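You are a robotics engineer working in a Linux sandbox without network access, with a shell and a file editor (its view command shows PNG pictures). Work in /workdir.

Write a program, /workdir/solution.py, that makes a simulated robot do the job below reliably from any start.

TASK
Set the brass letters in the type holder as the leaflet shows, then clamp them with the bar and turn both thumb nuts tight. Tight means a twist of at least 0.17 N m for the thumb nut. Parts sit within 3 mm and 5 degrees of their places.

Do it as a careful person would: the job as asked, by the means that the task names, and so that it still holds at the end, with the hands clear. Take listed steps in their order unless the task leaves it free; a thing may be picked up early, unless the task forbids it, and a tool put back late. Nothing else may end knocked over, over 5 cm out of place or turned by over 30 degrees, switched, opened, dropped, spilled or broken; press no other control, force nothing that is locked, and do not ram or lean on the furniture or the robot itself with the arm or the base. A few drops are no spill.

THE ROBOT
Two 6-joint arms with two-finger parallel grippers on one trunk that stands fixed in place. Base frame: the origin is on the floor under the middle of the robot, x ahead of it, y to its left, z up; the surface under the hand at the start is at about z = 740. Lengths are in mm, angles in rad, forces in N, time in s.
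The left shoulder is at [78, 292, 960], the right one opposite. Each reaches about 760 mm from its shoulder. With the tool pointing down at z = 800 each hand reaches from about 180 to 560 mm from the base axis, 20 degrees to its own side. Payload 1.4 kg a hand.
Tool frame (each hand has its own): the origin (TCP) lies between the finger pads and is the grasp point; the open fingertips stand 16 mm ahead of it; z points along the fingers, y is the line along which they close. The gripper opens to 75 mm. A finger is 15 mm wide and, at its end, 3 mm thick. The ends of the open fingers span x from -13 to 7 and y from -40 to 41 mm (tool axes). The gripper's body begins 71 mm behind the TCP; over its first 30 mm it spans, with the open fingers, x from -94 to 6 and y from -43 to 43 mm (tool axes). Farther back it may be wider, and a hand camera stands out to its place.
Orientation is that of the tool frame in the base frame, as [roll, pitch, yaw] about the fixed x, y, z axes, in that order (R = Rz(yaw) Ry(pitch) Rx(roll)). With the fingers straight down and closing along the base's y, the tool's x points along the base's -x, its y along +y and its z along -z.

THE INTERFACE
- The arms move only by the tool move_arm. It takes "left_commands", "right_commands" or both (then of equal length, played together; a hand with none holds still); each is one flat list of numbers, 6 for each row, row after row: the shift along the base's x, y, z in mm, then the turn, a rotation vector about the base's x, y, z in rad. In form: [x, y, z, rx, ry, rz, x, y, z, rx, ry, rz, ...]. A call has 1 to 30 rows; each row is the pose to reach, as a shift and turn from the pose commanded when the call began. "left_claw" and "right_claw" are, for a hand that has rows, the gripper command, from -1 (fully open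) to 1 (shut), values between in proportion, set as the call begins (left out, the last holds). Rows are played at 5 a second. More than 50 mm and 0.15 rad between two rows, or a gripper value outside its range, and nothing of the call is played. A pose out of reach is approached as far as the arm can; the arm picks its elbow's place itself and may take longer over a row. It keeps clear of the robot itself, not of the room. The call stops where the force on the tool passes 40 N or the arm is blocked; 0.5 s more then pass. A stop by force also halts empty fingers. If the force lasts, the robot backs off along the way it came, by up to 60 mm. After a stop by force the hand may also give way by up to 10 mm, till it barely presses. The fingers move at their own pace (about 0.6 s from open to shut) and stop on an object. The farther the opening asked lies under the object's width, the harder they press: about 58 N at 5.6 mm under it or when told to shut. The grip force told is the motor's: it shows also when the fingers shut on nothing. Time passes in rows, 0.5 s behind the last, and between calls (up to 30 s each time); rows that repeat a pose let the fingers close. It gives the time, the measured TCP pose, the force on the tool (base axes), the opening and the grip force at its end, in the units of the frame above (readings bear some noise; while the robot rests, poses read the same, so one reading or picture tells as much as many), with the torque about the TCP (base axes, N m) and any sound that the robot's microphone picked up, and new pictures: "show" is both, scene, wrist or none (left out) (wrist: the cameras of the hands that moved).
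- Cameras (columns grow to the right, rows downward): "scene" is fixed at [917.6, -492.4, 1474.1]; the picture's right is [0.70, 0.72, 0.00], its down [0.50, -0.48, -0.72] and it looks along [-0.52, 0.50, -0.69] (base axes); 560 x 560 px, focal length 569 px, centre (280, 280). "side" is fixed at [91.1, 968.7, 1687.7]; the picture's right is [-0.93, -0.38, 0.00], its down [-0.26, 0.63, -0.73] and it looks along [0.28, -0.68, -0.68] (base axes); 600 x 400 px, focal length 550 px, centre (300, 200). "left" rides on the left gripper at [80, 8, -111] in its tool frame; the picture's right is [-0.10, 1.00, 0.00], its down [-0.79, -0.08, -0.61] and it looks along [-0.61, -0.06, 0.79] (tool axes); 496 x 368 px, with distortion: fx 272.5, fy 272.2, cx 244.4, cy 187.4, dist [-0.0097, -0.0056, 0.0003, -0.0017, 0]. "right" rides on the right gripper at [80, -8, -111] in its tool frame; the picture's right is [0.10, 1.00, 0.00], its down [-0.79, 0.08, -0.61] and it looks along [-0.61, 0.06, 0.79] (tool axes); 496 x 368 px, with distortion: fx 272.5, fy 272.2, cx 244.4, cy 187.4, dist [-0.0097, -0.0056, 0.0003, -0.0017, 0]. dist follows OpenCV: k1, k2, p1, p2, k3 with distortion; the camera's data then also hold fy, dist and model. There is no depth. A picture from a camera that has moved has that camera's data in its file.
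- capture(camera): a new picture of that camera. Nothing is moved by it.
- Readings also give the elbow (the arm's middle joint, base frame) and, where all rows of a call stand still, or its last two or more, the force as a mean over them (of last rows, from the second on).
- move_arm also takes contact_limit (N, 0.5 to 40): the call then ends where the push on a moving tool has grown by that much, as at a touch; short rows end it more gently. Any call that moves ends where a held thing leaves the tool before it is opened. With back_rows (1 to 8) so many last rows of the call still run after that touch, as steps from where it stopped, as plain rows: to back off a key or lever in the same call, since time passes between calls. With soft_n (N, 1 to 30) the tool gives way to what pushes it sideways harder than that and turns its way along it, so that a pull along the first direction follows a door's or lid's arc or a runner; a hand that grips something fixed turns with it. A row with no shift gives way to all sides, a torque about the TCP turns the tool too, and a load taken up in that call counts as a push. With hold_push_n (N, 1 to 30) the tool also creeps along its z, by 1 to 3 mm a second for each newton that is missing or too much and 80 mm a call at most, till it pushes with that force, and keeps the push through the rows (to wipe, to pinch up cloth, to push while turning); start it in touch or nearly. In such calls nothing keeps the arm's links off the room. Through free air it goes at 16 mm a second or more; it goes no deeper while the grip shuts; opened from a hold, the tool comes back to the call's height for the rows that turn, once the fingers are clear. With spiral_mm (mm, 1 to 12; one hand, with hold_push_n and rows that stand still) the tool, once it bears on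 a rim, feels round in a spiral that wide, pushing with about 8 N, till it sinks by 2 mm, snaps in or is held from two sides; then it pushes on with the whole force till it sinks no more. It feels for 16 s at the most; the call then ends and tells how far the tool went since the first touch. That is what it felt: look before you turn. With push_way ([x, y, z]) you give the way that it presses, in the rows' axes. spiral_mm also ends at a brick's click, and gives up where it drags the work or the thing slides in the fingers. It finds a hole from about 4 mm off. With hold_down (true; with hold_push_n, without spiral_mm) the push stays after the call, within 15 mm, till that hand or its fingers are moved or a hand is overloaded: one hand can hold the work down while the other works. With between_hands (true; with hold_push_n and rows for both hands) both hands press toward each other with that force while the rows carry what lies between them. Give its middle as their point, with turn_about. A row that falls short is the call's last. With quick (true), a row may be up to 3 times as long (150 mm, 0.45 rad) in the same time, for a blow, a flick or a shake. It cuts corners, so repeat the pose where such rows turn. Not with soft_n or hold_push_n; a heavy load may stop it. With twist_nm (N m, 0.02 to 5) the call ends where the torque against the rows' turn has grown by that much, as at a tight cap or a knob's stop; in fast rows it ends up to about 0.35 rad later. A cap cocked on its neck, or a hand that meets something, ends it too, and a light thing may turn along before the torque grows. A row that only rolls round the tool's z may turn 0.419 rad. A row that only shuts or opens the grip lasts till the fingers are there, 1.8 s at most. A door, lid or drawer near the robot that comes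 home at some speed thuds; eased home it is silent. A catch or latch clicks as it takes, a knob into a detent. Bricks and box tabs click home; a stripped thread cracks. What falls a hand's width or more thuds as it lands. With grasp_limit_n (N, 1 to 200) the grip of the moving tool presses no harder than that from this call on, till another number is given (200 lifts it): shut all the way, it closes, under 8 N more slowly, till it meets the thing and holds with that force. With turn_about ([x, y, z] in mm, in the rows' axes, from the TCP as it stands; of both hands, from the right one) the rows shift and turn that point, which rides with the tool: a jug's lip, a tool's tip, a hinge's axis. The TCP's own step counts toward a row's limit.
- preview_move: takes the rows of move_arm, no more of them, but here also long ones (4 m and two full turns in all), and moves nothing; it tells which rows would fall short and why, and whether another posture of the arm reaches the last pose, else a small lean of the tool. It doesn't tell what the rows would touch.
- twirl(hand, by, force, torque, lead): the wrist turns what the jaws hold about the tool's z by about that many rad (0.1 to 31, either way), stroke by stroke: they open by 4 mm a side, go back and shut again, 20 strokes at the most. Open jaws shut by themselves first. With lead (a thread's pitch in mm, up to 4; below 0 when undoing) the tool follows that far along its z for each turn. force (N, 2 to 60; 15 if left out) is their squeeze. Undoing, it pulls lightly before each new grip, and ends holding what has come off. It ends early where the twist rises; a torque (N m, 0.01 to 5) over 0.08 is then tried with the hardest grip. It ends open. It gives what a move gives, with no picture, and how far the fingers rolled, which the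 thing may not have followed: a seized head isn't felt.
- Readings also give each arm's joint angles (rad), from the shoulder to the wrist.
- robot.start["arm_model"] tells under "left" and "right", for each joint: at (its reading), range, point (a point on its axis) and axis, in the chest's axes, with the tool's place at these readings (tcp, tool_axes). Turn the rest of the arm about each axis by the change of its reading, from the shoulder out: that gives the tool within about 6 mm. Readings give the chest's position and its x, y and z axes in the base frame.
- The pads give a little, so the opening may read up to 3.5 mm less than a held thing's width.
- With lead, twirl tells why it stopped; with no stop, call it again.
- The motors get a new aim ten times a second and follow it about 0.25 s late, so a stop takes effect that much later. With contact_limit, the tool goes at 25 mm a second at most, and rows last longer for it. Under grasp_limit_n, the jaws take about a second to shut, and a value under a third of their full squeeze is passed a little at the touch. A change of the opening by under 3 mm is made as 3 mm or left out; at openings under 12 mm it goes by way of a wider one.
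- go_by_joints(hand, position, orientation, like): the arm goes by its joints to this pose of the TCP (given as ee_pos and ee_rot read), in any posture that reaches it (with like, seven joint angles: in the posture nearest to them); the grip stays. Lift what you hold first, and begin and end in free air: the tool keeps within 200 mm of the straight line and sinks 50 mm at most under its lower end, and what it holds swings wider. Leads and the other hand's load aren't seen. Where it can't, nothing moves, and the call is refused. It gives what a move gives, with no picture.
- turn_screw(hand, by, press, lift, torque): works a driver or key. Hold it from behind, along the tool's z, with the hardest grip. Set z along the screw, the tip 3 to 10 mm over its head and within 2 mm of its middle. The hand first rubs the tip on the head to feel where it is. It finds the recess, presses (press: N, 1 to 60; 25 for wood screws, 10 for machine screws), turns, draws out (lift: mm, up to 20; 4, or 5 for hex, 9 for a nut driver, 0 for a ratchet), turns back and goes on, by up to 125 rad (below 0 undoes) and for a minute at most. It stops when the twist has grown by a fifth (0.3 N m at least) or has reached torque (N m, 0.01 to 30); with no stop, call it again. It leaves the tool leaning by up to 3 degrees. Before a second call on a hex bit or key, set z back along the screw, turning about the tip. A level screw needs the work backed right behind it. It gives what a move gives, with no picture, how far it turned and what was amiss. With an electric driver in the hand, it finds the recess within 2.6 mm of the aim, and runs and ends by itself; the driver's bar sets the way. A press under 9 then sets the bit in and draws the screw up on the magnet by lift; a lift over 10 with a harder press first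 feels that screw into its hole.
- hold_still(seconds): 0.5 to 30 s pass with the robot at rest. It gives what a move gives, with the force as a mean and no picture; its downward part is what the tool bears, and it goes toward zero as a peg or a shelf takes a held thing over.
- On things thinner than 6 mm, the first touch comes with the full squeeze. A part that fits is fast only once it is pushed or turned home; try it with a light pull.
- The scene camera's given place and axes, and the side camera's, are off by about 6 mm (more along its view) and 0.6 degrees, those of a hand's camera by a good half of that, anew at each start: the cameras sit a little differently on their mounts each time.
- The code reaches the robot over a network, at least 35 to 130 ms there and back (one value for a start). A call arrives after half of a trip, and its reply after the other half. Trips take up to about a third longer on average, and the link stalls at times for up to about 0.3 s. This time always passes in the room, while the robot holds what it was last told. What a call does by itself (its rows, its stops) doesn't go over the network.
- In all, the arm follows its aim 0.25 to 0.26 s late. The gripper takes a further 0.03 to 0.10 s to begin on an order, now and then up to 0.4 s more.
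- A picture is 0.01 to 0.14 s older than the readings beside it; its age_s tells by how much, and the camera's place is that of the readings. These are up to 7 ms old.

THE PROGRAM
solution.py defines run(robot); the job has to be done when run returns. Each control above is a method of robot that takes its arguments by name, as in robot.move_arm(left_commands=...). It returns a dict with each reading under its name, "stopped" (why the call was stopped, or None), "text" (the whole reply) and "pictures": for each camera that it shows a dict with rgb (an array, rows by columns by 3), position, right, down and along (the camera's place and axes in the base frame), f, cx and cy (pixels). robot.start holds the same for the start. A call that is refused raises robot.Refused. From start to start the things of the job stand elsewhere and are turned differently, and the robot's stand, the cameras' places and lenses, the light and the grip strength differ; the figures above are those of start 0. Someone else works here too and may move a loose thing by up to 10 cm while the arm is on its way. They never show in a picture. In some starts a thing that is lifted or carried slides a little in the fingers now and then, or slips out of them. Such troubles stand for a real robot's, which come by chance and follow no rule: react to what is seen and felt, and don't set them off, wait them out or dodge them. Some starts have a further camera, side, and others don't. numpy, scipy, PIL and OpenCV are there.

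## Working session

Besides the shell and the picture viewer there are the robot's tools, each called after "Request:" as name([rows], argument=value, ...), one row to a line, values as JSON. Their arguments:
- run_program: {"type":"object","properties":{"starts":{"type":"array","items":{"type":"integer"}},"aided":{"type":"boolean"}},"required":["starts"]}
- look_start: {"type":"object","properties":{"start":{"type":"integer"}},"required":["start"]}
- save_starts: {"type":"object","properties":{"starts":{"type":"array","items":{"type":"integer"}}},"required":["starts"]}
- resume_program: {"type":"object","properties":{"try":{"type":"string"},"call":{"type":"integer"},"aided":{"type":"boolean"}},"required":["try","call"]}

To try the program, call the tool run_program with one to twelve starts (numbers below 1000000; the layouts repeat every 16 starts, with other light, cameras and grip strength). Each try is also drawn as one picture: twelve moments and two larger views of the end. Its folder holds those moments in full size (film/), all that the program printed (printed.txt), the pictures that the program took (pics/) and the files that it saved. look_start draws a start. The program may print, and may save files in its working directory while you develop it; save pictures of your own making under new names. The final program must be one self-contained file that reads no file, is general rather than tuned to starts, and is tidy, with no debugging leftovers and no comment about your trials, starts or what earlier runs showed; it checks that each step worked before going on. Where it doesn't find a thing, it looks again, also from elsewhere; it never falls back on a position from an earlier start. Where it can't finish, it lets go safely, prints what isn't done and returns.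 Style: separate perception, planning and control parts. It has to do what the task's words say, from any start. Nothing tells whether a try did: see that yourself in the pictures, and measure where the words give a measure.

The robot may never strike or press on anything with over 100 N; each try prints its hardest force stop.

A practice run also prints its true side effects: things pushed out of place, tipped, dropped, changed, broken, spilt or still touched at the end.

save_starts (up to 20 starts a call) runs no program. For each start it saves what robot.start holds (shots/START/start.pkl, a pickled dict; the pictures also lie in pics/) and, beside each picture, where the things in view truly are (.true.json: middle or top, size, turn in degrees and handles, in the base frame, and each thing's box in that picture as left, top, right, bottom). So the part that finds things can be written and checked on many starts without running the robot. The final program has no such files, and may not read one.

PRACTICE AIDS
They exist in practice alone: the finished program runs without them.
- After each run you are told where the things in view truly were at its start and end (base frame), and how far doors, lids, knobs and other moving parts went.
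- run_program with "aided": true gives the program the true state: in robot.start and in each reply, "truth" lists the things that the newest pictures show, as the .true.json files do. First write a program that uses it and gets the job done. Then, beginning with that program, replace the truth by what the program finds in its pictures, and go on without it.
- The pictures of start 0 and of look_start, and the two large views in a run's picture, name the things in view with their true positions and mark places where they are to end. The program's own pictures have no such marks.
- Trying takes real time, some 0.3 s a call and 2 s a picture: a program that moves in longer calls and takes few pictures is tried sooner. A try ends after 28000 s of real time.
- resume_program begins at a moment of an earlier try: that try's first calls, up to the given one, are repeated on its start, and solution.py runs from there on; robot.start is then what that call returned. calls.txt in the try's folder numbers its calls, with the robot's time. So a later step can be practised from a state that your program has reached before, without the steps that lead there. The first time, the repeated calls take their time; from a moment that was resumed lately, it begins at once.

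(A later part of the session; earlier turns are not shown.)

```bash
cd /workdir && sed -n 55,336p src/60_grasp.py
```

```text
    stretch = np.nan_to_num(q[..., 2]) - 0.24
    cost = 0.4 * np.exp(-np.maximum(slack, 0) / 0.12) + 0.6 * np.exp(-np.maximum(stretch - 0.2, 0) / 0.2)
    return np.where((slack > 0.07) & (stretch > 0.24), cost, np.inf)


def standoff(tools):
    """Where a hand comes from and goes back to: straight up, but along its fingers close to the robot's plate."""
    back = tools[..., :3, 2] / tools[..., 2:3, 2]
    return shifted(tools, LIFT * np.where(tools[..., :1, 3] < 220, back, Z))


def grasp_costs(world, thing, places, least, play, ways=None, rise=1.0):
    """The cost of each grasp with each arm, for a part at each of these poses and up to this share of the standoff."""
    grasps, widths = (ways or grasps_of(thing.kind))[:2]
    space, walls = world.space([thing]), Space(robot_solids(world.chains))
    tools = np.asarray(places)[:, None] @ grasps
    costs = np.full((len(tools), len(SIDES), len(grasps)), np.inf)
    at, which = np.nonzero(tools[..., 2, 2] < -np.cos(57 * DEG))
    tools = np.array([tools[at, which], (1 - rise) * tools[at, which] + rise * standoff(tools[at, which])])
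    strains = np.array([strain(world.calibration, side, tools).max(0) for side in SIDES]).T
    for width in set(widths):
        some = (widths[which] == width) & np.isfinite(strains).any(1)
        if some.any():
            low, high = tools[:, some]
            room = np.minimum(space.room(low, width + play), walls.room(high, width + play))
            cost = 0.5 * np.exp(-np.maximum(room, 0) / 3) + 0.25 * np.arccos(np.minimum(-low[:, 2, 2], 1)) ** 2
            costs[at[some], :, which[some]] = strains[some] + np.where(room > least, cost, np.inf)[:, None]
    return costs


def free_spots(world, thing):
    """Points on the table or a tray with room round them, near each arm and between both."""
    spots = grid(np.arange(255, 480, 20), np.arange(-420, 421, 20), [TABLE])
    spots = spots[carry(inv(world.bench), spots)[:, 0] > -195]
    room = np.full(len(spots), 90.0)
    for index, half in enumerate((HOLDER_HALF, TRAY_HALF, TRAY_HALF)):
        depth = depth_in(spots, box(world.calibration.fixture(index), (*np.negative(half), -200), (*half, 200)))
        room = np.minimum(room, abs(depth) + 20 if index else depth)
        spots[depth < 0, 2] = FELT
    for solid in world.space([thing]).solids:
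        if TABLE + 12 < corners(solid)[:, 2].max() < CRUISE:
            room = np.minimum(room, depth_in(spots + 8 * Z, solid))
    chosen = []
    for anchor in ((300, 0), (340, 0), (350, 200), (350, -200)):
        apart = np.min([norm(spots - spot) for spot in chosen + [0 * Z]], 0)
        merit = np.where((room > 45) & (apart > 50), room - 0.3 * norm(spots[:, :2] - anchor), -np.inf)
        if np.isfinite(merit.max()):
            chosen.append(spots[np.argmax(merit)])
    return chosen


def releases(thing):
    """The tilts at which a part can be let go on its way; one that is turned over may fall the last bit."""
    rest = int(np.argmax(RESTS[:, 2, :3] @ thing.pose[2, :3]))
    if thing.kind == "nut" and not thing.upright:
        return spin(unit(np.cross(thing.pose[2, :3], Z)), np.array([0, 40, 140, 180]) * DEG)
    if rest == 0:
        return RESTS[:1]
    if rest == 5:
        return pose(turn=[(np.pi / 2 + TIPPED) * X, (LEAN + TIPPED) * Y, np.pi * X, TIPPED * X, TIPPED * Y, 0 * X])
    return np.array([RESTS[rest], spin(unit(gap(RESTS[rest], RESTS[0])[3:]), TIPPED), RESTS[0]])


def stopovers(world, thing, rests):
    """Poses of a part with these tilts on the free spots."""
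    turns = (spin(Z, np.arange(0, 360, 20 if thing.kind in WIDTHS else 30) * DEG)[:, None] @ rests).reshape(-1, 4, 4)
    return np.reshape([resting(thing.kind, turns, spot, spot[2]) for spot in free_spots(world, thing)], (-1, 4, 4))


@dataclass
class Move:
    """One pick and place, and the cost of the whole way of which it is the first step."""

    thing: Thing
    side: str
    grasp: np.ndarray
    width: float
    play: float
    target: np.ndarray
    last: bool
    cost: float


def plan_move(world, thing, goals, goal_costs):
    """The first move of the cheapest way to bring a part to one of its goal poses; None if there is none."""
    grasps, widths, effort = grasps_of(thing.kind)
    for penalty, (least, play) in enumerate(MARGINS):
        taking = grasp_costs(world, thing, [thing.pose], least, play)[0] + 1 + effort + penalty
        for side, grasp in thing.barred:
            taking[SIDES.index(side), norm(gap(grasps, grasp)[:, 3:]) < 5 * DEG] = np.inf
        places, ending = goals, goal_costs
        if np.isfinite(taking.min()) and (taking + ending).min() > 2.6 + penalty and thing.kind != "bar":
            stops = stopovers(world, thing, releases(thing))
            costs = grasp_costs(world, thing, stops, least + 1, play)
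            places = np.concatenate([goals, stops])
            for _ in range(3):
                onward = (costs + 1 + effort + ending.min(0)).min((1, 2))
                ending = np.concatenate([goal_costs, costs + onward[:, None, None]])
        total = taking + ending
        place, arm, k = np.unravel_index(np.argmin(total), total.shape)
        if np.isfinite(total.min()):
            return Move(thing, SIDES[arm], grasps[k], widths[k], play, places[place], place < len(goals), total.min())
    return None


def plan_aside(world, side, thing, hold, width):
    """For each free spot a pose in which a held part can be let go there, the best first; at a pinch a little higher."""
    hanging = pointing_down(0 * Z) @ shifted(hold, -hold[:3, 3])
    tilts = np.array([*(RESTS if thing.kind in WIDTHS else releases(thing)), hanging])
    stops = np.concatenate([shifted(stopovers(world, thing, tilts), drop * Z) for drop in (0, 3, 7)])
    costs = grasp_costs(world, thing, stops, 0.5, 8.0, (inv(hold)[None], np.array([width])))[:, SIDES.index(side), 0]
    costs += 1 - stops[:, 2, 2] + norm(stops[:, :3, 3] - thing.middle) / 1000 + np.repeat([0, 1, 2], len(stops) // 3)
    chosen = []
    for k in np.argsort(costs):
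        if np.isfinite(costs[k]) and all(norm((stops[k] - other)[:2, 3]) > 35 for other in chosen):
            chosen.append(stops[k])
    return chosen


def plan_away(world, thing):
    """The next move toward standing a part upright on a free spot, where it is easy to see and to take."""
    goals = stopovers(world, thing, RESTS[:1] if thing.kind in WIDTHS else releases(thing))
    return plan_move(world, thing, goals, grasp_costs(world, thing, goals, 2.0, 9.0))


def plan_search(world, centre):
    """Points from above which the whole table is seen, the nearest to a centre first."""
    spots = carry(world.bench, grid(np.arange(-170, 200, 120), np.arange(-480, 481, 160), [20]))
    spots = spots[world.on_table(spots) & (spots[:, 0] > 200)]
    return [centre * (1, 1, 0) + (TABLE + 20) * Z, *spots[np.argsort(norm(spots - centre))]]


def slot_places(word, side, half):
    """The letters of a word, each with its pose in the holder when its row is closed up."""
    ends = np.cumsum([WIDTHS[letter] for letter in word]) - half
    x = side * (SLOT_INNER + SLOT_OUTER) / 2
    return [(letter, pose((x, end - WIDTHS[letter] / 2, FLOOR))) for letter, end in zip(word, ends)]


def in_slot(world, goal, x, y, z, tilt=0.0, away=0.0):
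    """A block's pose near its goal: shifted, its top leaning toward the robot and away from its neighbour."""
    axes = world.holder[:3, :3]
    return nudge(goal, np.r_[axes @ (x, y, z), axes @ (-away * DEG, -tilt * DEG, 0)])


def letter_costs(world, thing, goals, least):
    """The cost of each grasp for setting a block, held by its front and back with the fingers off its neighbours."""
    costs = np.maximum(grasp_costs(world, thing, goals, least, 0.0, rise=0.3),
                       grasp_costs(world, thing, in_slot(world, goals, 0, 3, RAIL - FLOOR, SLOT_TILT), least - 0.7, 0.0))
    return np.where(abs(grasps_of(thing.kind)[0][:, 0, 1]) < 0.5, np.inf, costs)


def plan_letter(world, thing, place):
    """The next move toward setting a block in its slot; at a pinch a finger may graze its neighbour."""
    if thing.leans:  # its tilt is known too poorly for the slot
        move = plan_away(world, thing)
        return move and replace(move, last=False, cost=move.cost + 2)
    goals = world.holder @ place @ spin(Z, np.array([0, np.pi][:1 + (thing.kind in REVERSIBLE)]))
    moves = (plan_move(world, thing, goals, letter_costs(world, thing, goals, least)) for least in (1.2, -0.5))
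    return next(filter(None, moves), None)


# ======================================================================================
# Planning: the bar and the nuts
# ======================================================================================

BAR_DROP = 2.5  # the fingers do not fit between the rows, so the bar is let go this far over the studs


def plan_bar(world, bar):
    """The move that brings the bar, held at its middle, over the studs."""
    goals = world.holder @ pose((STUD_TOP + BAR_DROP) * Z) @ spin(Z, np.array([0, np.pi]))
    return plan_move(world, bar, goals, grasp_costs(world, bar, goals, 0.5, 8.0))


def plan_bar_end(world, bar, end):
    """A move that takes the bar beyond the rows, by the hole over one stud, and brings it down."""
    ways, widths, effort = grasps_of("bar")
    hole, goal = STUDS[end], world.holder @ pose(BAR_SEAT * Z)
    spots = np.outer([0.86, 0.9, 0.95, 1.0], hole) + 0.8 * Z
    grasps = (pose(spots)[:, None] @ ways).reshape(-1, 4, 4)
    effort = (effort + norm(spots - hole)[:, None] / 200).ravel()
    costs = grasp_costs(world, bar, [bar.pose, goal], 0.3, 8.0, (grasps, np.resize(widths, len(grasps)))).max(0) + effort
    for side, grasp in bar.barred:
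        costs[SIDES.index(side), norm(gap(grasps, grasp)[:, 3:]) < 3 * DEG] += 1
    arm, k = np.unravel_index(np.argmin(costs), costs.shape)
    return Move(bar, SIDES[arm], grasps[k], widths[0], 8.0, goal, True, costs[arm, k]) if np.isfinite(costs.min()) else None


class Groping:
    """Keeps count of where a hole has been felt for, as shifts from where the stud's tip is thought to be."""

    SPOTS = grid(np.arange(-6, 6.1, 0.5), np.arange(-6, 6.1, 0.5), [0])
    SINK = 2.3  # a touch that ends this far under the highest one has found the hole

    def __init__(self):
        self.touches = []  # where each began and ended
        self.strays = []  # by how much each landing missed its aim

    @property
    def top(self):
        return max(end[2] for _, end in self.touches)

    def _covered(self, start, ends):
        """How surely the hole would have sunk on at each spot, in going from a start to each of some ends."""
        spots, ways = self.SPOTS - start * (1, 1, 0), (ends - start)[..., None, :] * (1, 1, 0)
        share = np.clip((spots * ways).sum(-1) / (norm(ways) ** 2 + 1e-6), 0, 1)
        return 0.85 * np.exp(-norm(spots - share[..., None] * ways) ** 2)

    def _chances(self):
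        near = lambda point: np.exp(-norm(self.SPOTS - point * (1, 1, 0)) / 1.3)
        return near(0 * Z) * np.prod([near(end) if end[2] < self.top - self.SINK else 1 - self._covered(start, end)
                                      for start, end in self.touches], 0)

    def landing(self):
        """Where to aim next from above. The first landing is beside the hole, and tells the height of the tip."""
        if not self.strays:
            return 4.0 * X
        return self.SPOTS[np.argmax(self._chances())] - np.sum(self.strays, 0) / (len(self.strays) + 0.3) + self.top * Z

    def sweep(self, start):
        """Where to slide next."""
        gain = self._covered(start, self.SPOTS) @ self._chances() / (norm(self.SPOTS - start * (1, 1, 0)) + 8)
        return self.SPOTS[np.argmax(gain)] + self.top * Z

    def sank(self, start, end):
        """Take note of a touch that went from a start to an end. Tells whether the hole has sunk on."""
        self.touches.append((start, end))
        return end[2] < self.top - self.SINK


@dataclass
class Stroke:
    """A clockwise turn of a nut on its stud: the hold, the yaw at which it begins, and its angle."""

    side: str
    stud: np.ndarray
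    pinch: np.ndarray
    yaw: float
    angle: float
    cost: float

    @property
    def steps(self):
        return np.linspace(0, self.angle, int(self.angle / 0.135) + 2)[1:]

    def tool(self, height, turned=0.0):
        """The tool's pose with the nut's underside at this height over the holder's base."""
        return shifted(self.stud, np.multiply.outer(height, Z)) @ spin(Z, self.yaw - np.asarray(turned)) @ self.pinch


def plan_strokes(world, end, without):
    """For each arm, and each way to pinch a nut, the longest stroke on a stud."""
    stud, step = world.holder @ pose(STUDS[end]), 10 * DEG
    ways, effort = NUT_PINCHES
    heights = pose(np.outer([CLAMPED + 1, STUD_TOP], Z))
    tools = stud @ heights[:, None, None] @ spin(Z, -step * np.arange(36)) @ ways[:, None]
    upright = ways[:, 2, 2] < -np.cos(45 * DEG)
    free = np.zeros(tools.shape[1:3], bool)
    free[upright] = world.space(without).room(tools[:, upright], 2 * NUT_RADIUS + 10).min(0) > 1.5
    strokes = []
    for side in SIDES:
        costs = np.where(free, strain(world.calibration, side, tools).max(0), np.inf)
        starts = strain(world.calibration, side, standoff(tools[1]))
        worst = np.maximum.accumulate([np.roll(costs, -k, 1) for k in range(19)])[3:]
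        worst = np.maximum(worst, starts) + 9 / np.arange(3, 19)[:, None, None]
        best = [np.unravel_index(np.argmin(worst[:, way]), worst[:, way].shape) for way in range(len(ways))]
        strokes.append([Stroke(side, stud, ways[way], -step * first, step * (steps + 3),
                               worst[steps, way, first] + effort[way] + 1 + ways[way, 2, 2])
                        for way, (steps, first) in enumerate(best)])
    return strokes


def plan_nut(world, nut, end):
    """The next move toward having a nut in the fingers at the start of a stroke, and that stroke."""
    strokes, grasps = plan_strokes(world, end, [nut]), grasps_of("nut")[0]
    costs = np.array([np.resize([stroke.cost for stroke in row], len(grasps)) for row in strokes])
    move = plan_move(world, nut, strokes[0][0].stud[None], (costs - min(costs.min(), 9))[None])
    if not move:
        return None, None
    row = strokes[SIDES.index(move.side)]
    return move, row[np.argmin(norm(gap(grasps, move.grasp))) % len(row)]
```

```bash
cd /workdir && grep -n "inspect\|look #\|pick\|put" runs/045_start1021/log.txt | tail -48 | cut -c1-120; cat vw.py
```

```text
45:  inspect V?(373,397,751 t90)  [t490 c294]
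46:     look #54 l t495 n25 jump [ 1.  -0.5  0.4]
47:  inspect V?(373,397,751 t90)  [t495 c297]
48:     look #55 l t506 n0 jump [ 0. -0.  0.]
49:  inspect V?(371,398,751 t90)  [t506 c301]
50:     look #56 l t517 n23 jump [-0.2 -0.3 -0.2]
51:  pick L?(520,207,748 t90) left w18 cost 3.0   [t517 c305]
52:     look #57 l t528 n41 jump [-0.1  0.2 -0.1]
53:  put [360.  286.1 756.5] tilt 90  [t538 c315]
54:     look #58 l t543 n55 jump [-0.8  0.3 -0.1] held UNSEEN
55:     look #59 l t552 n63 jump [-0.   0.6  0.2]
56:  inspect T?(354,299,758 t90)  [t552 c326]
57:     look #60 l t562 n100 jump [-0.8 -0.9 -0.2]
58:  inspect T?(353,301,758 t90)  [t562 c330]
59:     look #61 l t573 n41 jump [0.6 0.4 0.2]
60:  inspect T?(354,299,758 t90)  [t573 c334]
61:     look #62 l t584 n105 jump [-0.7 -0.7 -0.1]
62:  pick T?(353,301,758 t90) left w18 cost 1.6 last  [t584 c338]
63:     look #63 l t590 n0 jump [ 0. -0. -0.]
64:  put [355. 300. 748.] tilt 0  [t597 c347]
65:     look #64 l t607 n73 jump [-0.8 -1.1 -0.4] held UNSEEN
66:     look #65 l t616 n73 jump [0.5 1.5 0.3]
69:  inspect lump?(182,256,753)  [t616 c359]
70:     look #66 l t627 n41 jump [0.1 0.1 0.1]
73:  inspect lump?(182,257,753)  [t627 c363]
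74:     look #67 l t632 n41 jump [0.1 0.1 0.1]
76:  pick lump?(183,255,753) left w38 cost 2.9 last  [t632 c366]
77:     look #68 l t641 n44 jump [ 0.3 -0.3  0. ]
79:  put [255.   0. 740.] tilt 0  [t650 c376]
80:     look #69 l t656 n176 jump [0.4 0.8 0.1] held UNSEEN
81:     look #70 l t665 n173 jump [-0.9 -0.4  0.3]
82:  inspect I?(256,8,750 t96)  [t665 c387]
83:     look #71 l t670 n320 jump [0.2 0.4 0.4]
84:  inspect V?(252,-1,751 t90)  [t670 c390]
85:     look #72 l t681 n150 jump [-0.1  0.2  0. ]
86:  inspect V?(254,-1,751 t90)  [t681 c394]
87:     look #73 l t691 n300 jump [-0.5 -1.1 -0. ]
88:  pick V?(252,-3,751 t90) right w18 cost 2.6   [t691 c398]
89:     look #74 r t714 n192 jump [ 0.5 -0.6  1.4]
90:  put [ 340.  -313.9  759. ] tilt 90  [t724 c412]
91:     look #75 r t730 n79 jump [-0.3  0.  -0.5] held UNSEEN
92:     look #76 r t739 n81 jump [-0.1 -0.1  0.5]
93:  inspect T?(336,-302,758 t90)  [t739 c423]
94:     look #77 r t743 n25 jump [ 0.3 -0.   0.2]
95:  inspect T?(336,-303,758 t90)  [t743 c426]
96:     look #78 r t754 n130 jump [ 0.2  0.  -0. ]
97:  inspect T?(336,-300,758 t90)  [t754 c430]
98:     look #79 r t765 n31 jump [ 0.  -0.1  0.1]
exec(open('dev/lib.py').read())
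# vw.py run n[,n..] [cols] [scale] : pictures with known things drawn
run=sys.argv[1];ns=list(map(int,sys.argv[2].split(',')));cols=int(sys.argv[3]) if len(sys.argv)>3 else 3;S=float(sys.argv[4]) if len(sys.argv)>4 else 1
R,w=replay('runs/'+run);ims=[]
for n in ns:
    r=R[n];v=recview(w,r);raw=cv2.imdecode(r['png'],1)[:,:,::-1];im=np.ascontiguousarray(cv2.resize(raw,None,fx=2,fy=2,interpolation=cv2.INTER_CUBIC))
    for t in w.things:
        if t.kind!='bar':dots(im,v.project(carry(t.pose,SHAPES[t.kind].points[::2])),2,(0,255,0) if t.read else (0,0,255))
    if r['held']:dots(im,v.project(carry(v.tool@r['held'][1],SHAPES[r['held'][0]].points[::2])),2,(255,255,0))
    im=im[130:690,200:800] if S>=1 else im
    im=cv2.resize(np.ascontiguousarray(im),None,fx=S*.78,fy=S*.78,interpolation=cv2.INTER_AREA);cv2.putText(im,'#%d %s n%d'%(n,r['side'][0],r['n']),(2,14),0,.5,(0,255,0));ims.append(im)
while len(ims)%cols:ims.append(0*ims[0])
cv2.imwrite('/tmp/a.png',np.vstack([np.hstack(ims[i:i+cols]) for i in range(0,len(ims),cols)]))
```

```bash
cd /workdir && python vw.py 045_start1021 54,55,56,71,72,73 3 1
```

```text
(no output)
```

View /tmp/a.png

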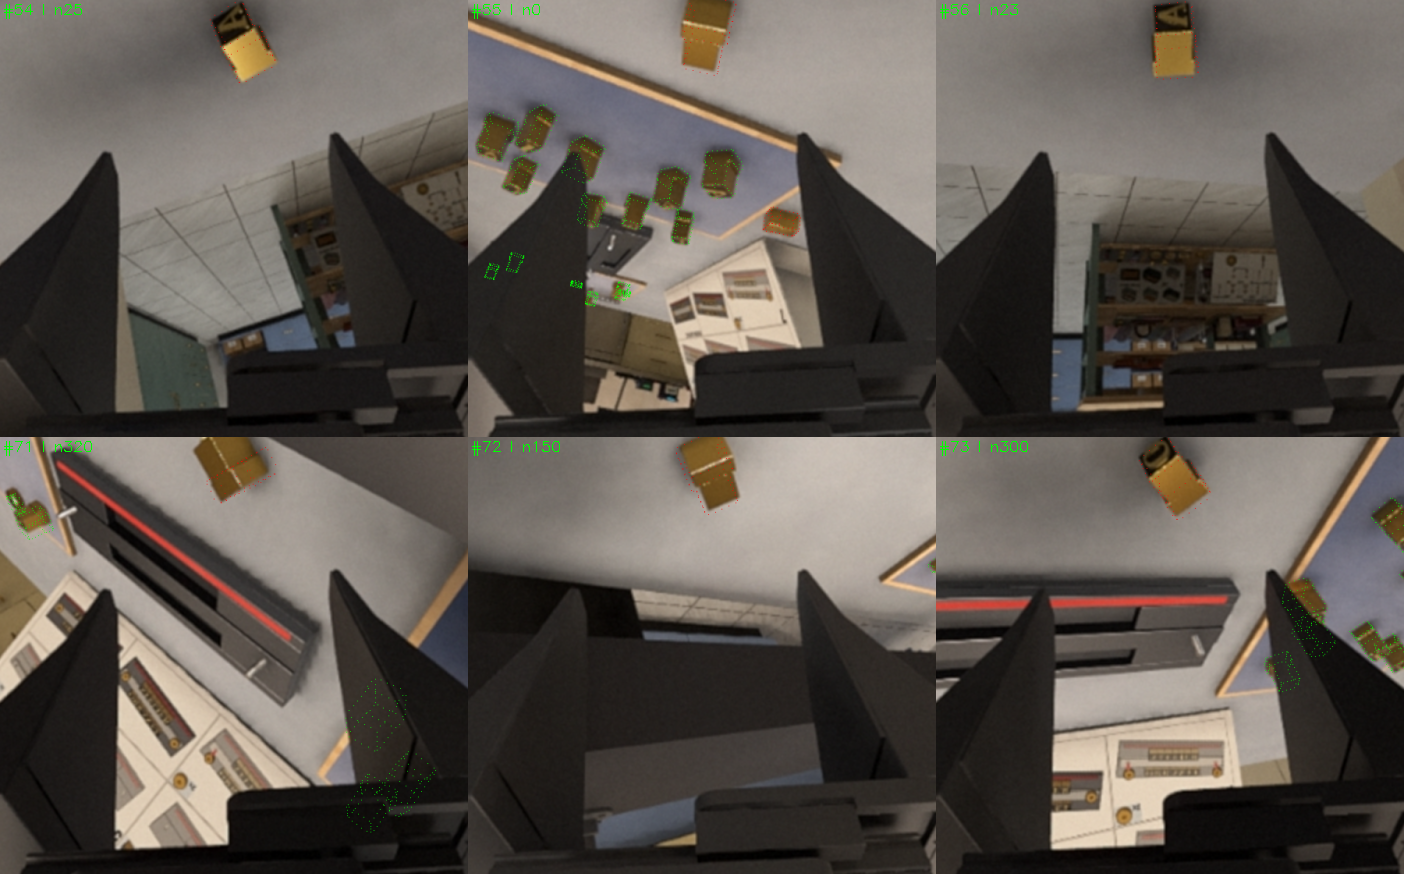

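```bash
cd /workdir && cat src/35_fit.py
```

```text
# ======================================================================================
# Perception: reading and fitting single parts
# ======================================================================================


def pieces_of(kind, place):
    return [carry(place, piece) for piece in SHAPES[kind].pieces]


@lru_cache(maxsize=4000)
def draw_face(kind, slant, blur):
    """The top and the walls of a face's relief as seen aslant, and the grid on which they are given."""
    slant, top = np.array(slant), ink(kind)
    level, relief = (NUT_HEIGHT, 0.0) if kind == "nut" else (TYPE_HEIGHT, TYPE_HEIGHT - BODY_HEIGHT)
    walls = np.max([np.roll(top, np.round(slant * relief * k / 3 / GRAIN).astype(int), (0, 1)) for k in range(4)], 0)
    span = np.arange(-12, 13) * GRAIN / blur
    offsets = grid(span, span)
    kernel = np.exp(-0.5 * ((offsets @ inv(np.eye(2) + np.outer(slant, slant))) * offsets).sum(1))
    drawn = cv2.filter2D(np.dstack([top, walls - top]), -1, (kernel / kernel.sum()).reshape(len(span), -1))
    half = (7.5, 7.5) if kind == "nut" else (BODY_DEPTH / 2 - 1.4, WIDTHS[kind] / 2 - 1.4)
    xs, ys = (3 * (np.arange(-int(h / CELL), int(h / CELL) + 1) + round(s * relief / CELL)) for h, s in zip(half, slant))
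    drawn = drawn[np.ix_((xs + SHEET).clip(0, 2 * SHEET), (ys + SHEET).clip(0, 2 * SHEET))]
    return drawn[..., 0], drawn[..., 1], grid(xs * GRAIN, ys * GRAIN, [level]).astype(np.float32)


def face_sight(view, place):
    """How a view sees the face of a part: the cosine, the slant, and the blur in mm."""
    sight = carry(inv(place), view.eye) - 25 * Z
    slant = np.round(10 * sight[:2] / max(sight[2], 0.25 * norm(sight))) / 10
    return unit(sight)[2], tuple(slant), round(0.95 * norm(sight) / view.focal[0], 1)


def in_shadow(view, kind, place):
    """Whether a block's face is too dark to be read."""
    points = draw_face(kind, *face_sight(view, place)[1:])[2]
    return np.percentile(view.sample(view.shine, view.project(carry(place, points))), 90) < 160


def evidence(kind, likeness):
    """How strongly a likeness speaks for a kind; a narrow glyph explains less than a wide one."""
    return -np.log(1.03 - max(likeness, 0) ** 2) * WIDTHS.get(kind, 18.0) ** 0.5


def read_face(view, place, reach, kinds, turns, hidden=None):
    """Search the plane of a face for glyphs. Gives for each kind its likeness and pose, the best first."""
    span = np.arange(-int((reach + 14) / CELL), int((reach + 14) / CELL) + 1) * CELL
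    plane = grid(span, span, [NUT_HEIGHT if "nut" in kinds else TYPE_HEIGHT])
    best = {kind: (kind, -1.0, place) for kind in kinds}
    for frame in place @ spin(Z, np.asarray(turns, float)):
        pixels = view.project(carry(frame, plane))
        patch = view.sample(view.shine, pixels).reshape(len(span), -1)
        unseen = cv2.blur((~view.shows(pixels, hidden)).reshape(patch.shape).astype(np.float32), (19, 19)) > 0.15
        for kind in kinds:
            top, walls, points = draw_face(kind, *face_sight(view, frame)[1:])
            score = cv2.matchTemplate(patch, top + 0.5 * walls, cv2.TM_CCOEFF_NORMED)
            i, j = np.array(top.shape) // 2
            xs, ys = span[i:-i] - points[:, 0].mean(), span[j:-j] - points[:, 1].mean()
            score[unseen[i:-i, j:-j] | (np.hypot(xs[:, None], ys) > reach)] = -1
            row, column = np.unravel_index(np.argmax(score), score.shape)
            if score[row, column] > best[kind][1]:
                best[kind] = kind, float(score[row, column]), frame @ pose((xs[row], ys[column], 0))
    return sorted(best.values(), key=lambda entry: -evidence(*entry[:2]))


def face_equations(view, kind, place, hidden):
    """The likeness of a face, and points on it with their misfits, slopes and weights; None if it is not seen."""
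    cosine, slant, blur = face_sight(view, place)
    if cosine < 0.25:
        return None
    top, walls, local = draw_face(kind, slant, blur)
    blur /= cosine ** 0.5
    inset = np.c_[local[:, :2] - local[0, :2], local[-1, :2] - local[:, :2]]
    rim = np.exp(-0.5 * ((inset + 0.5) / (blur + 0.2)) ** 2)  # stray light from the face's four edges
    points = carry(place, local)
    pixels = view.project(points)
    seen = view.shows(pixels, hidden)
    if seen.mean() < 0.65:
        return None
    top, walls, local, rim, points, pixels = (a[seen] for a in (top.ravel(), walls.ravel(), local, rim, points, pixels))
    values = view.sample(view.shine, pixels).astype(float)
    gains = np.linalg.lstsq(np.c_[top, walls, top ** 0, rim], values, rcond=1e-3)[0]
    shade = top + walls * np.clip(gains[1] / max(gains[0], 1), 0, 0.9)
    lit = np.c_[shade, top ** 0, shade[:, None] * local[:, :2]]
    model = lit @ np.linalg.lstsq(lit, values, rcond=1e-3)[0] if kind == "nut" else shade  # a nut's sheen is uneven
    likeness = float(np.corrcoef(model + 1e-4 * shade, values + 1e-4 * shade)[0, 1] * np.sign(gains[0]) ** (kind == "nut"))
    gradient = np.stack([view.sample(view.shine, pixels + d) - view.sample(view.shine, pixels - d)
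                         for d in np.eye(2) / 2], -1)
    centre = carry(place, SHAPES[kind].middle)
    rows = np.einsum("ni,nij->nj", (gradient[:, None] @ view.slope(points))[:, 0], lever(points - centre))
    basis = np.linalg.qr(np.c_[lit, rim])[0]
    rest, rows = values - basis @ (basis.T @ values), rows - basis @ (basis.T @ rows)
    noise = rest.std() + 1e-3
    return likeness, rest, rows, trust(rest, 4 * noise) * (0.25 / blur / noise) ** 2


def passage(origins, ways, low, high):
    """Where lines enter and leave a box; they miss it if they would leave before they enter."""
    ends = np.sort((np.array([low, high])[:, None] - origins) / (ways + 1e-9), 0)
    return ends[0].max(-1), ends[1].min(-1)


def silhouette(view, kind, place):
    """The edges along which a part stands out from its background."""
    shape = SHAPES[kind]
    sight = unit(carry(inv(place), view.eye) - shape.points)
    first, second = (sight * shape.first).sum(1), (sight * shape.second).sum(1)
    keep = first * second < 0
    if kind in WIDTHS:  # a block's face is dark, and brass behind brass shows no edge
        keep &= (shape.points[:, 2] < BODY_HEIGHT - 0.01) | (sight[:, 2] < 0)
    outward = unit(shape.first * abs(second)[:, None] + shape.second * abs(first)[:, None])
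    if kind in WIDTHS:
        for low, high in shape.boxes:
            keep &= np.greater(*passage(shape.points + 0.5 * outward, sight, low, high))
    return Outline(shape.points - 0.4 * outward, shape.along, outward, np.full(len(keep), BRASS))[keep].at(place)


@dataclass
class Fit:
    """A part's pose in a view, with how well its face and its outline agree there (NaN: not seen)."""

    kind: str
    pose: np.ndarray
    face: float
    outline: float


FREE = np.diag([6, 6, 6, 0.2, 0.2, 0.2])
LEVEL = np.diag([6, 6, 0, 0, 0, 0.2])


def fit_part(view, kind, place, spread, masks=(None, None), reaches=(4, 3, 2, 2, 2), face=True):
    """Refine a part's pose from its face and its outline.

    The columns of spread are the steps, about the part's middle, by which the pose may be off.
    The masks hold the pixels that cannot show the face, and those that cannot show the outline.
    """
    middle = pose(SHAPES[kind].middle)
    start, z = place @ middle, np.zeros(spread.shape[1])
    axis = np.r_[0, 0, 0, place[:3, 2]] * (kind == "nut")  # a nut's turn about its own axis does not show
    spread = spread - np.outer(axis, axis @ spread)
    for reach in reaches:
        outline = silhouette(view, kind, place)
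        expected = view.shows(view.project(outline.points), masks[1]).sum()
        good, found, normal = view.trace(outline, reach, masks[1])
        misfit, slope = view.misfit(outline.points[good], found[good], normal[good])
        rows = np.einsum("ni,nij->nj", slope, lever(outline.points[good] - carry(place, SHAPES[kind].middle)))
        parts = [(misfit, rows, trust(misfit, max(1.2, reach / 1.5)) / 1.5 ** 2)]
        glyph = face_equations(view, kind, place, masks[0]) if face else None
        residual, rows, weight = map(np.concatenate, zip(*parts, *([glyph[1:]] if glyph else [])))
        rows = rows @ spread
        z = z - np.linalg.solve(rows.T @ (rows * weight[:, None]) + np.eye(len(z)), rows.T @ (weight * residual) + z)
        place = nudge(start, spread @ z) @ inv(middle)
    share = trust(misfit, 2.0).sum() / expected if expected > 10 else np.nan
    return Fit(kind, place, glyph[0] if glyph else np.nan, share)


def cover(view, kind, place, masks):
    """How much of a part's picture is brass, how much of a band round it, and how much of it shows."""
    body = view.paint(pieces_of(kind, place))
    band = (cv2.dilate(body, np.ones((7, 7), np.uint8)) > body) & (masks[1] == 0)
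    inside = (body > 0) & (masks[0] == 0)
    showing = view.shows(view.project(carry(place, SHAPES[kind].points)), masks[0]).mean()
    return view.brass[inside].sum() / max(inside.sum(), 1), view.brass[band].sum() / max(band.sum(), 1), showing


def agreement(view, fit, masks):
    """How well the brass in a view agrees with a fit; a block's face is to be mostly dark."""
    face, glaring = 0 * view.hidden, 0.0
    if fit.kind in WIDTHS and face_sight(view, fit.pose)[0] > 0.15:
        face = view.paint([carry(fit.pose, grid([-9, 9], np.multiply([-0.5, 0.5], WIDTHS[fit.kind]), [BODY_HEIGHT]))])
        shown = face > masks[0]
        glaring = max(view.brass[shown].sum() / (shown.sum() + 30) - 0.65, 0)
    inside, round_it, _ = cover(view, fit.kind, fit.pose, (masks[0] | face, masks[1]))
    return (np.nan_to_num(fit.outline) + inside - round_it - glaring) / 2


def match_outlines(view, guesses, reach, blocked):
    """Shift each guess (kind, pose) over the table to where its picture covers the brass best; best first."""
    centre = view.project(carry(guesses[0][1], SHAPES[guesses[0][0]].middle))
    scale = view.focal[0] / norm(guesses[0][1][:3, 3] - view.eye)
    small, large = int(24 * scale) + 4, int((24 + reach) * scale) + 4
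    window = lambda image, half: cv2.getRectSubPix(image, (2 * half + 1,) * 2, tuple(map(float, np.round(centre))))
    votes = window(((2 * view.brass - 1) * (blocked == 0)).astype(np.float32), large)
    found = []
    for kind, place in guesses:
        body = window(view.paint(pieces_of(kind, place)), small)
        band = cv2.dilate(body, np.ones((5, 5), np.uint8)) - body
        score = cv2.matchTemplate(votes, (body - 0.5 * band).astype(np.float32), cv2.TM_CCORR)
        shift = np.array(np.unravel_index(np.argmax(score), score.shape))[::-1] - (large - small)
        middle = carry(place, SHAPES[kind].middle)
        found.append((score.max(), kind, shifted(place, view.on_level(view.project(middle) + shift, middle[2]) - middle)))
    return [entry[1:] for entry in sorted(found, key=lambda entry: -entry[0])]


def edge_support(views, masks, edges, shifts):
    """For each shift of some edges, how well those in the views run along them: up to 1, NaN if they are not seen."""
    total = count = 0
    for view, mask in zip(views, masks):
        outline = edges.seen_from(view.eye)
        pixels = view.project(outline.points + shifts[:, None])
        along = unit((view.slope(outline.points) @ outline.along[..., None])[..., 0])
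        across, lengthwise = (norm(view.sample(view.rgb, pixels + way) - view.sample(view.rgb, pixels - way))
                              for way in (along[:, ::-1] * (1, -1), along))
        seen = view.shows(pixels, mask)
        total, count = total + ((across - lengthwise) / (across + lengthwise + 15) * seen).sum(1), count + seen.sum(1)
    return np.where(count > 9, total / np.maximum(count, 0.4 * (edges.kind != STEEL_FOOT).sum()), np.nan)


def fit_edges(views, masks, edges, place, spread, reaches):
    """Refine the pose of a body's edges in several views at once. Gives it and the share of them that was found.

    The spread of the pose is given in the body's own axes.
    """
    z, start, spread = np.zeros(6), place, np.kron(np.eye(2), place[:3, :3]) * spread
    for reach in reaches:
        parts, expected = [], 0
        for view, mask in zip(views, masks):
            outline = edges.at(place).seen_from(view.eye)
            expected += view.shows(view.project(outline.points), mask).sum()
            good, found, normal = view.trace(outline, reach, mask)
            misfit, slope = view.misfit(outline.points[good], found[good], normal[good])
            parts.append((misfit, np.einsum("ni,nij->nj", slope, lever(outline.points[good] - place[:3, 3]))))
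        misfit, rows = map(np.concatenate, zip(*parts))
        rows, weight = rows @ spread, trust(misfit, max(1.0, reach / 1.5))
        z = z - np.linalg.solve(rows.T @ (rows * weight[:, None]) + np.eye(6), rows.T @ (weight * misfit) + z)
        place = nudge(start, spread @ z)
    return place, trust(misfit, 2.0).sum() / expected if expected > 20 else np.nan


def fit_bar(views, masks, place, spread, reach, slide):
    """Slide the bar across and along itself to where its sides, and its ends and holes show. These count as its face."""
    def slid(edges, way, span):
        shifts = np.outer(np.arange(-span, span + 0.1, 0.5), way)
        support = edge_support(views, masks, edges.at(place), shifts)
        best = np.argmax(np.nan_to_num(support) - 0.002 * norm(shifts))
        return shifted(place, shifts[best] * (support[best] > 0.3)), support[best]

    place = slid(BAR_SIDES, place[:3, 0], reach)[0]
    place, share = fit_edges(views, masks, BAR_SIDES, place, spread, (3, 3, 2, 2))
    place, support = slid(BAR_MARKS, place[:3, 1], slide)
    return Fit("bar", place, support, share)


def find_bar_end(views, place, hole):
    """Search views from two sides for one end of the bar, near where a pose has it. Gives its hole, or None."""
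    masks, middle = [view.hidden for view in views], pose(-hole)
    sides, marks = (edges[norm(edges.points - hole) < 30].at(middle) for edges in (BAR_SIDES, BAR_MARKS))
    place = place @ pose(hole)
    across = grid(np.arange(-18, 18.1, 0.75), [0], np.arange(-21, 21.1, 1.5)) @ place[:3, :3].T
    support = np.nan_to_num(edge_support(views, masks, sides.at(place), across))
    best = np.argsort(-support)[:40]
    along = np.outer(np.arange(-30, 30.1, 0.75), place[:3, 1])
    shifts = (across[best, None] + along).reshape(-1, 3)
    total = np.repeat(support[best], len(along)) + np.nan_to_num(edge_support(views, masks, marks.at(place), shifts))
    place = shifted(place, shifts[np.argmax(total)])
    place, share = fit_edges(views, masks, sides + marks, place, [1.5, 1.5, 2, 0.01, 0.01, 0.02], (2, 2, 2))
    return place[:3, 3] if total.max() > 0.9 and share > 0.7 else None
```

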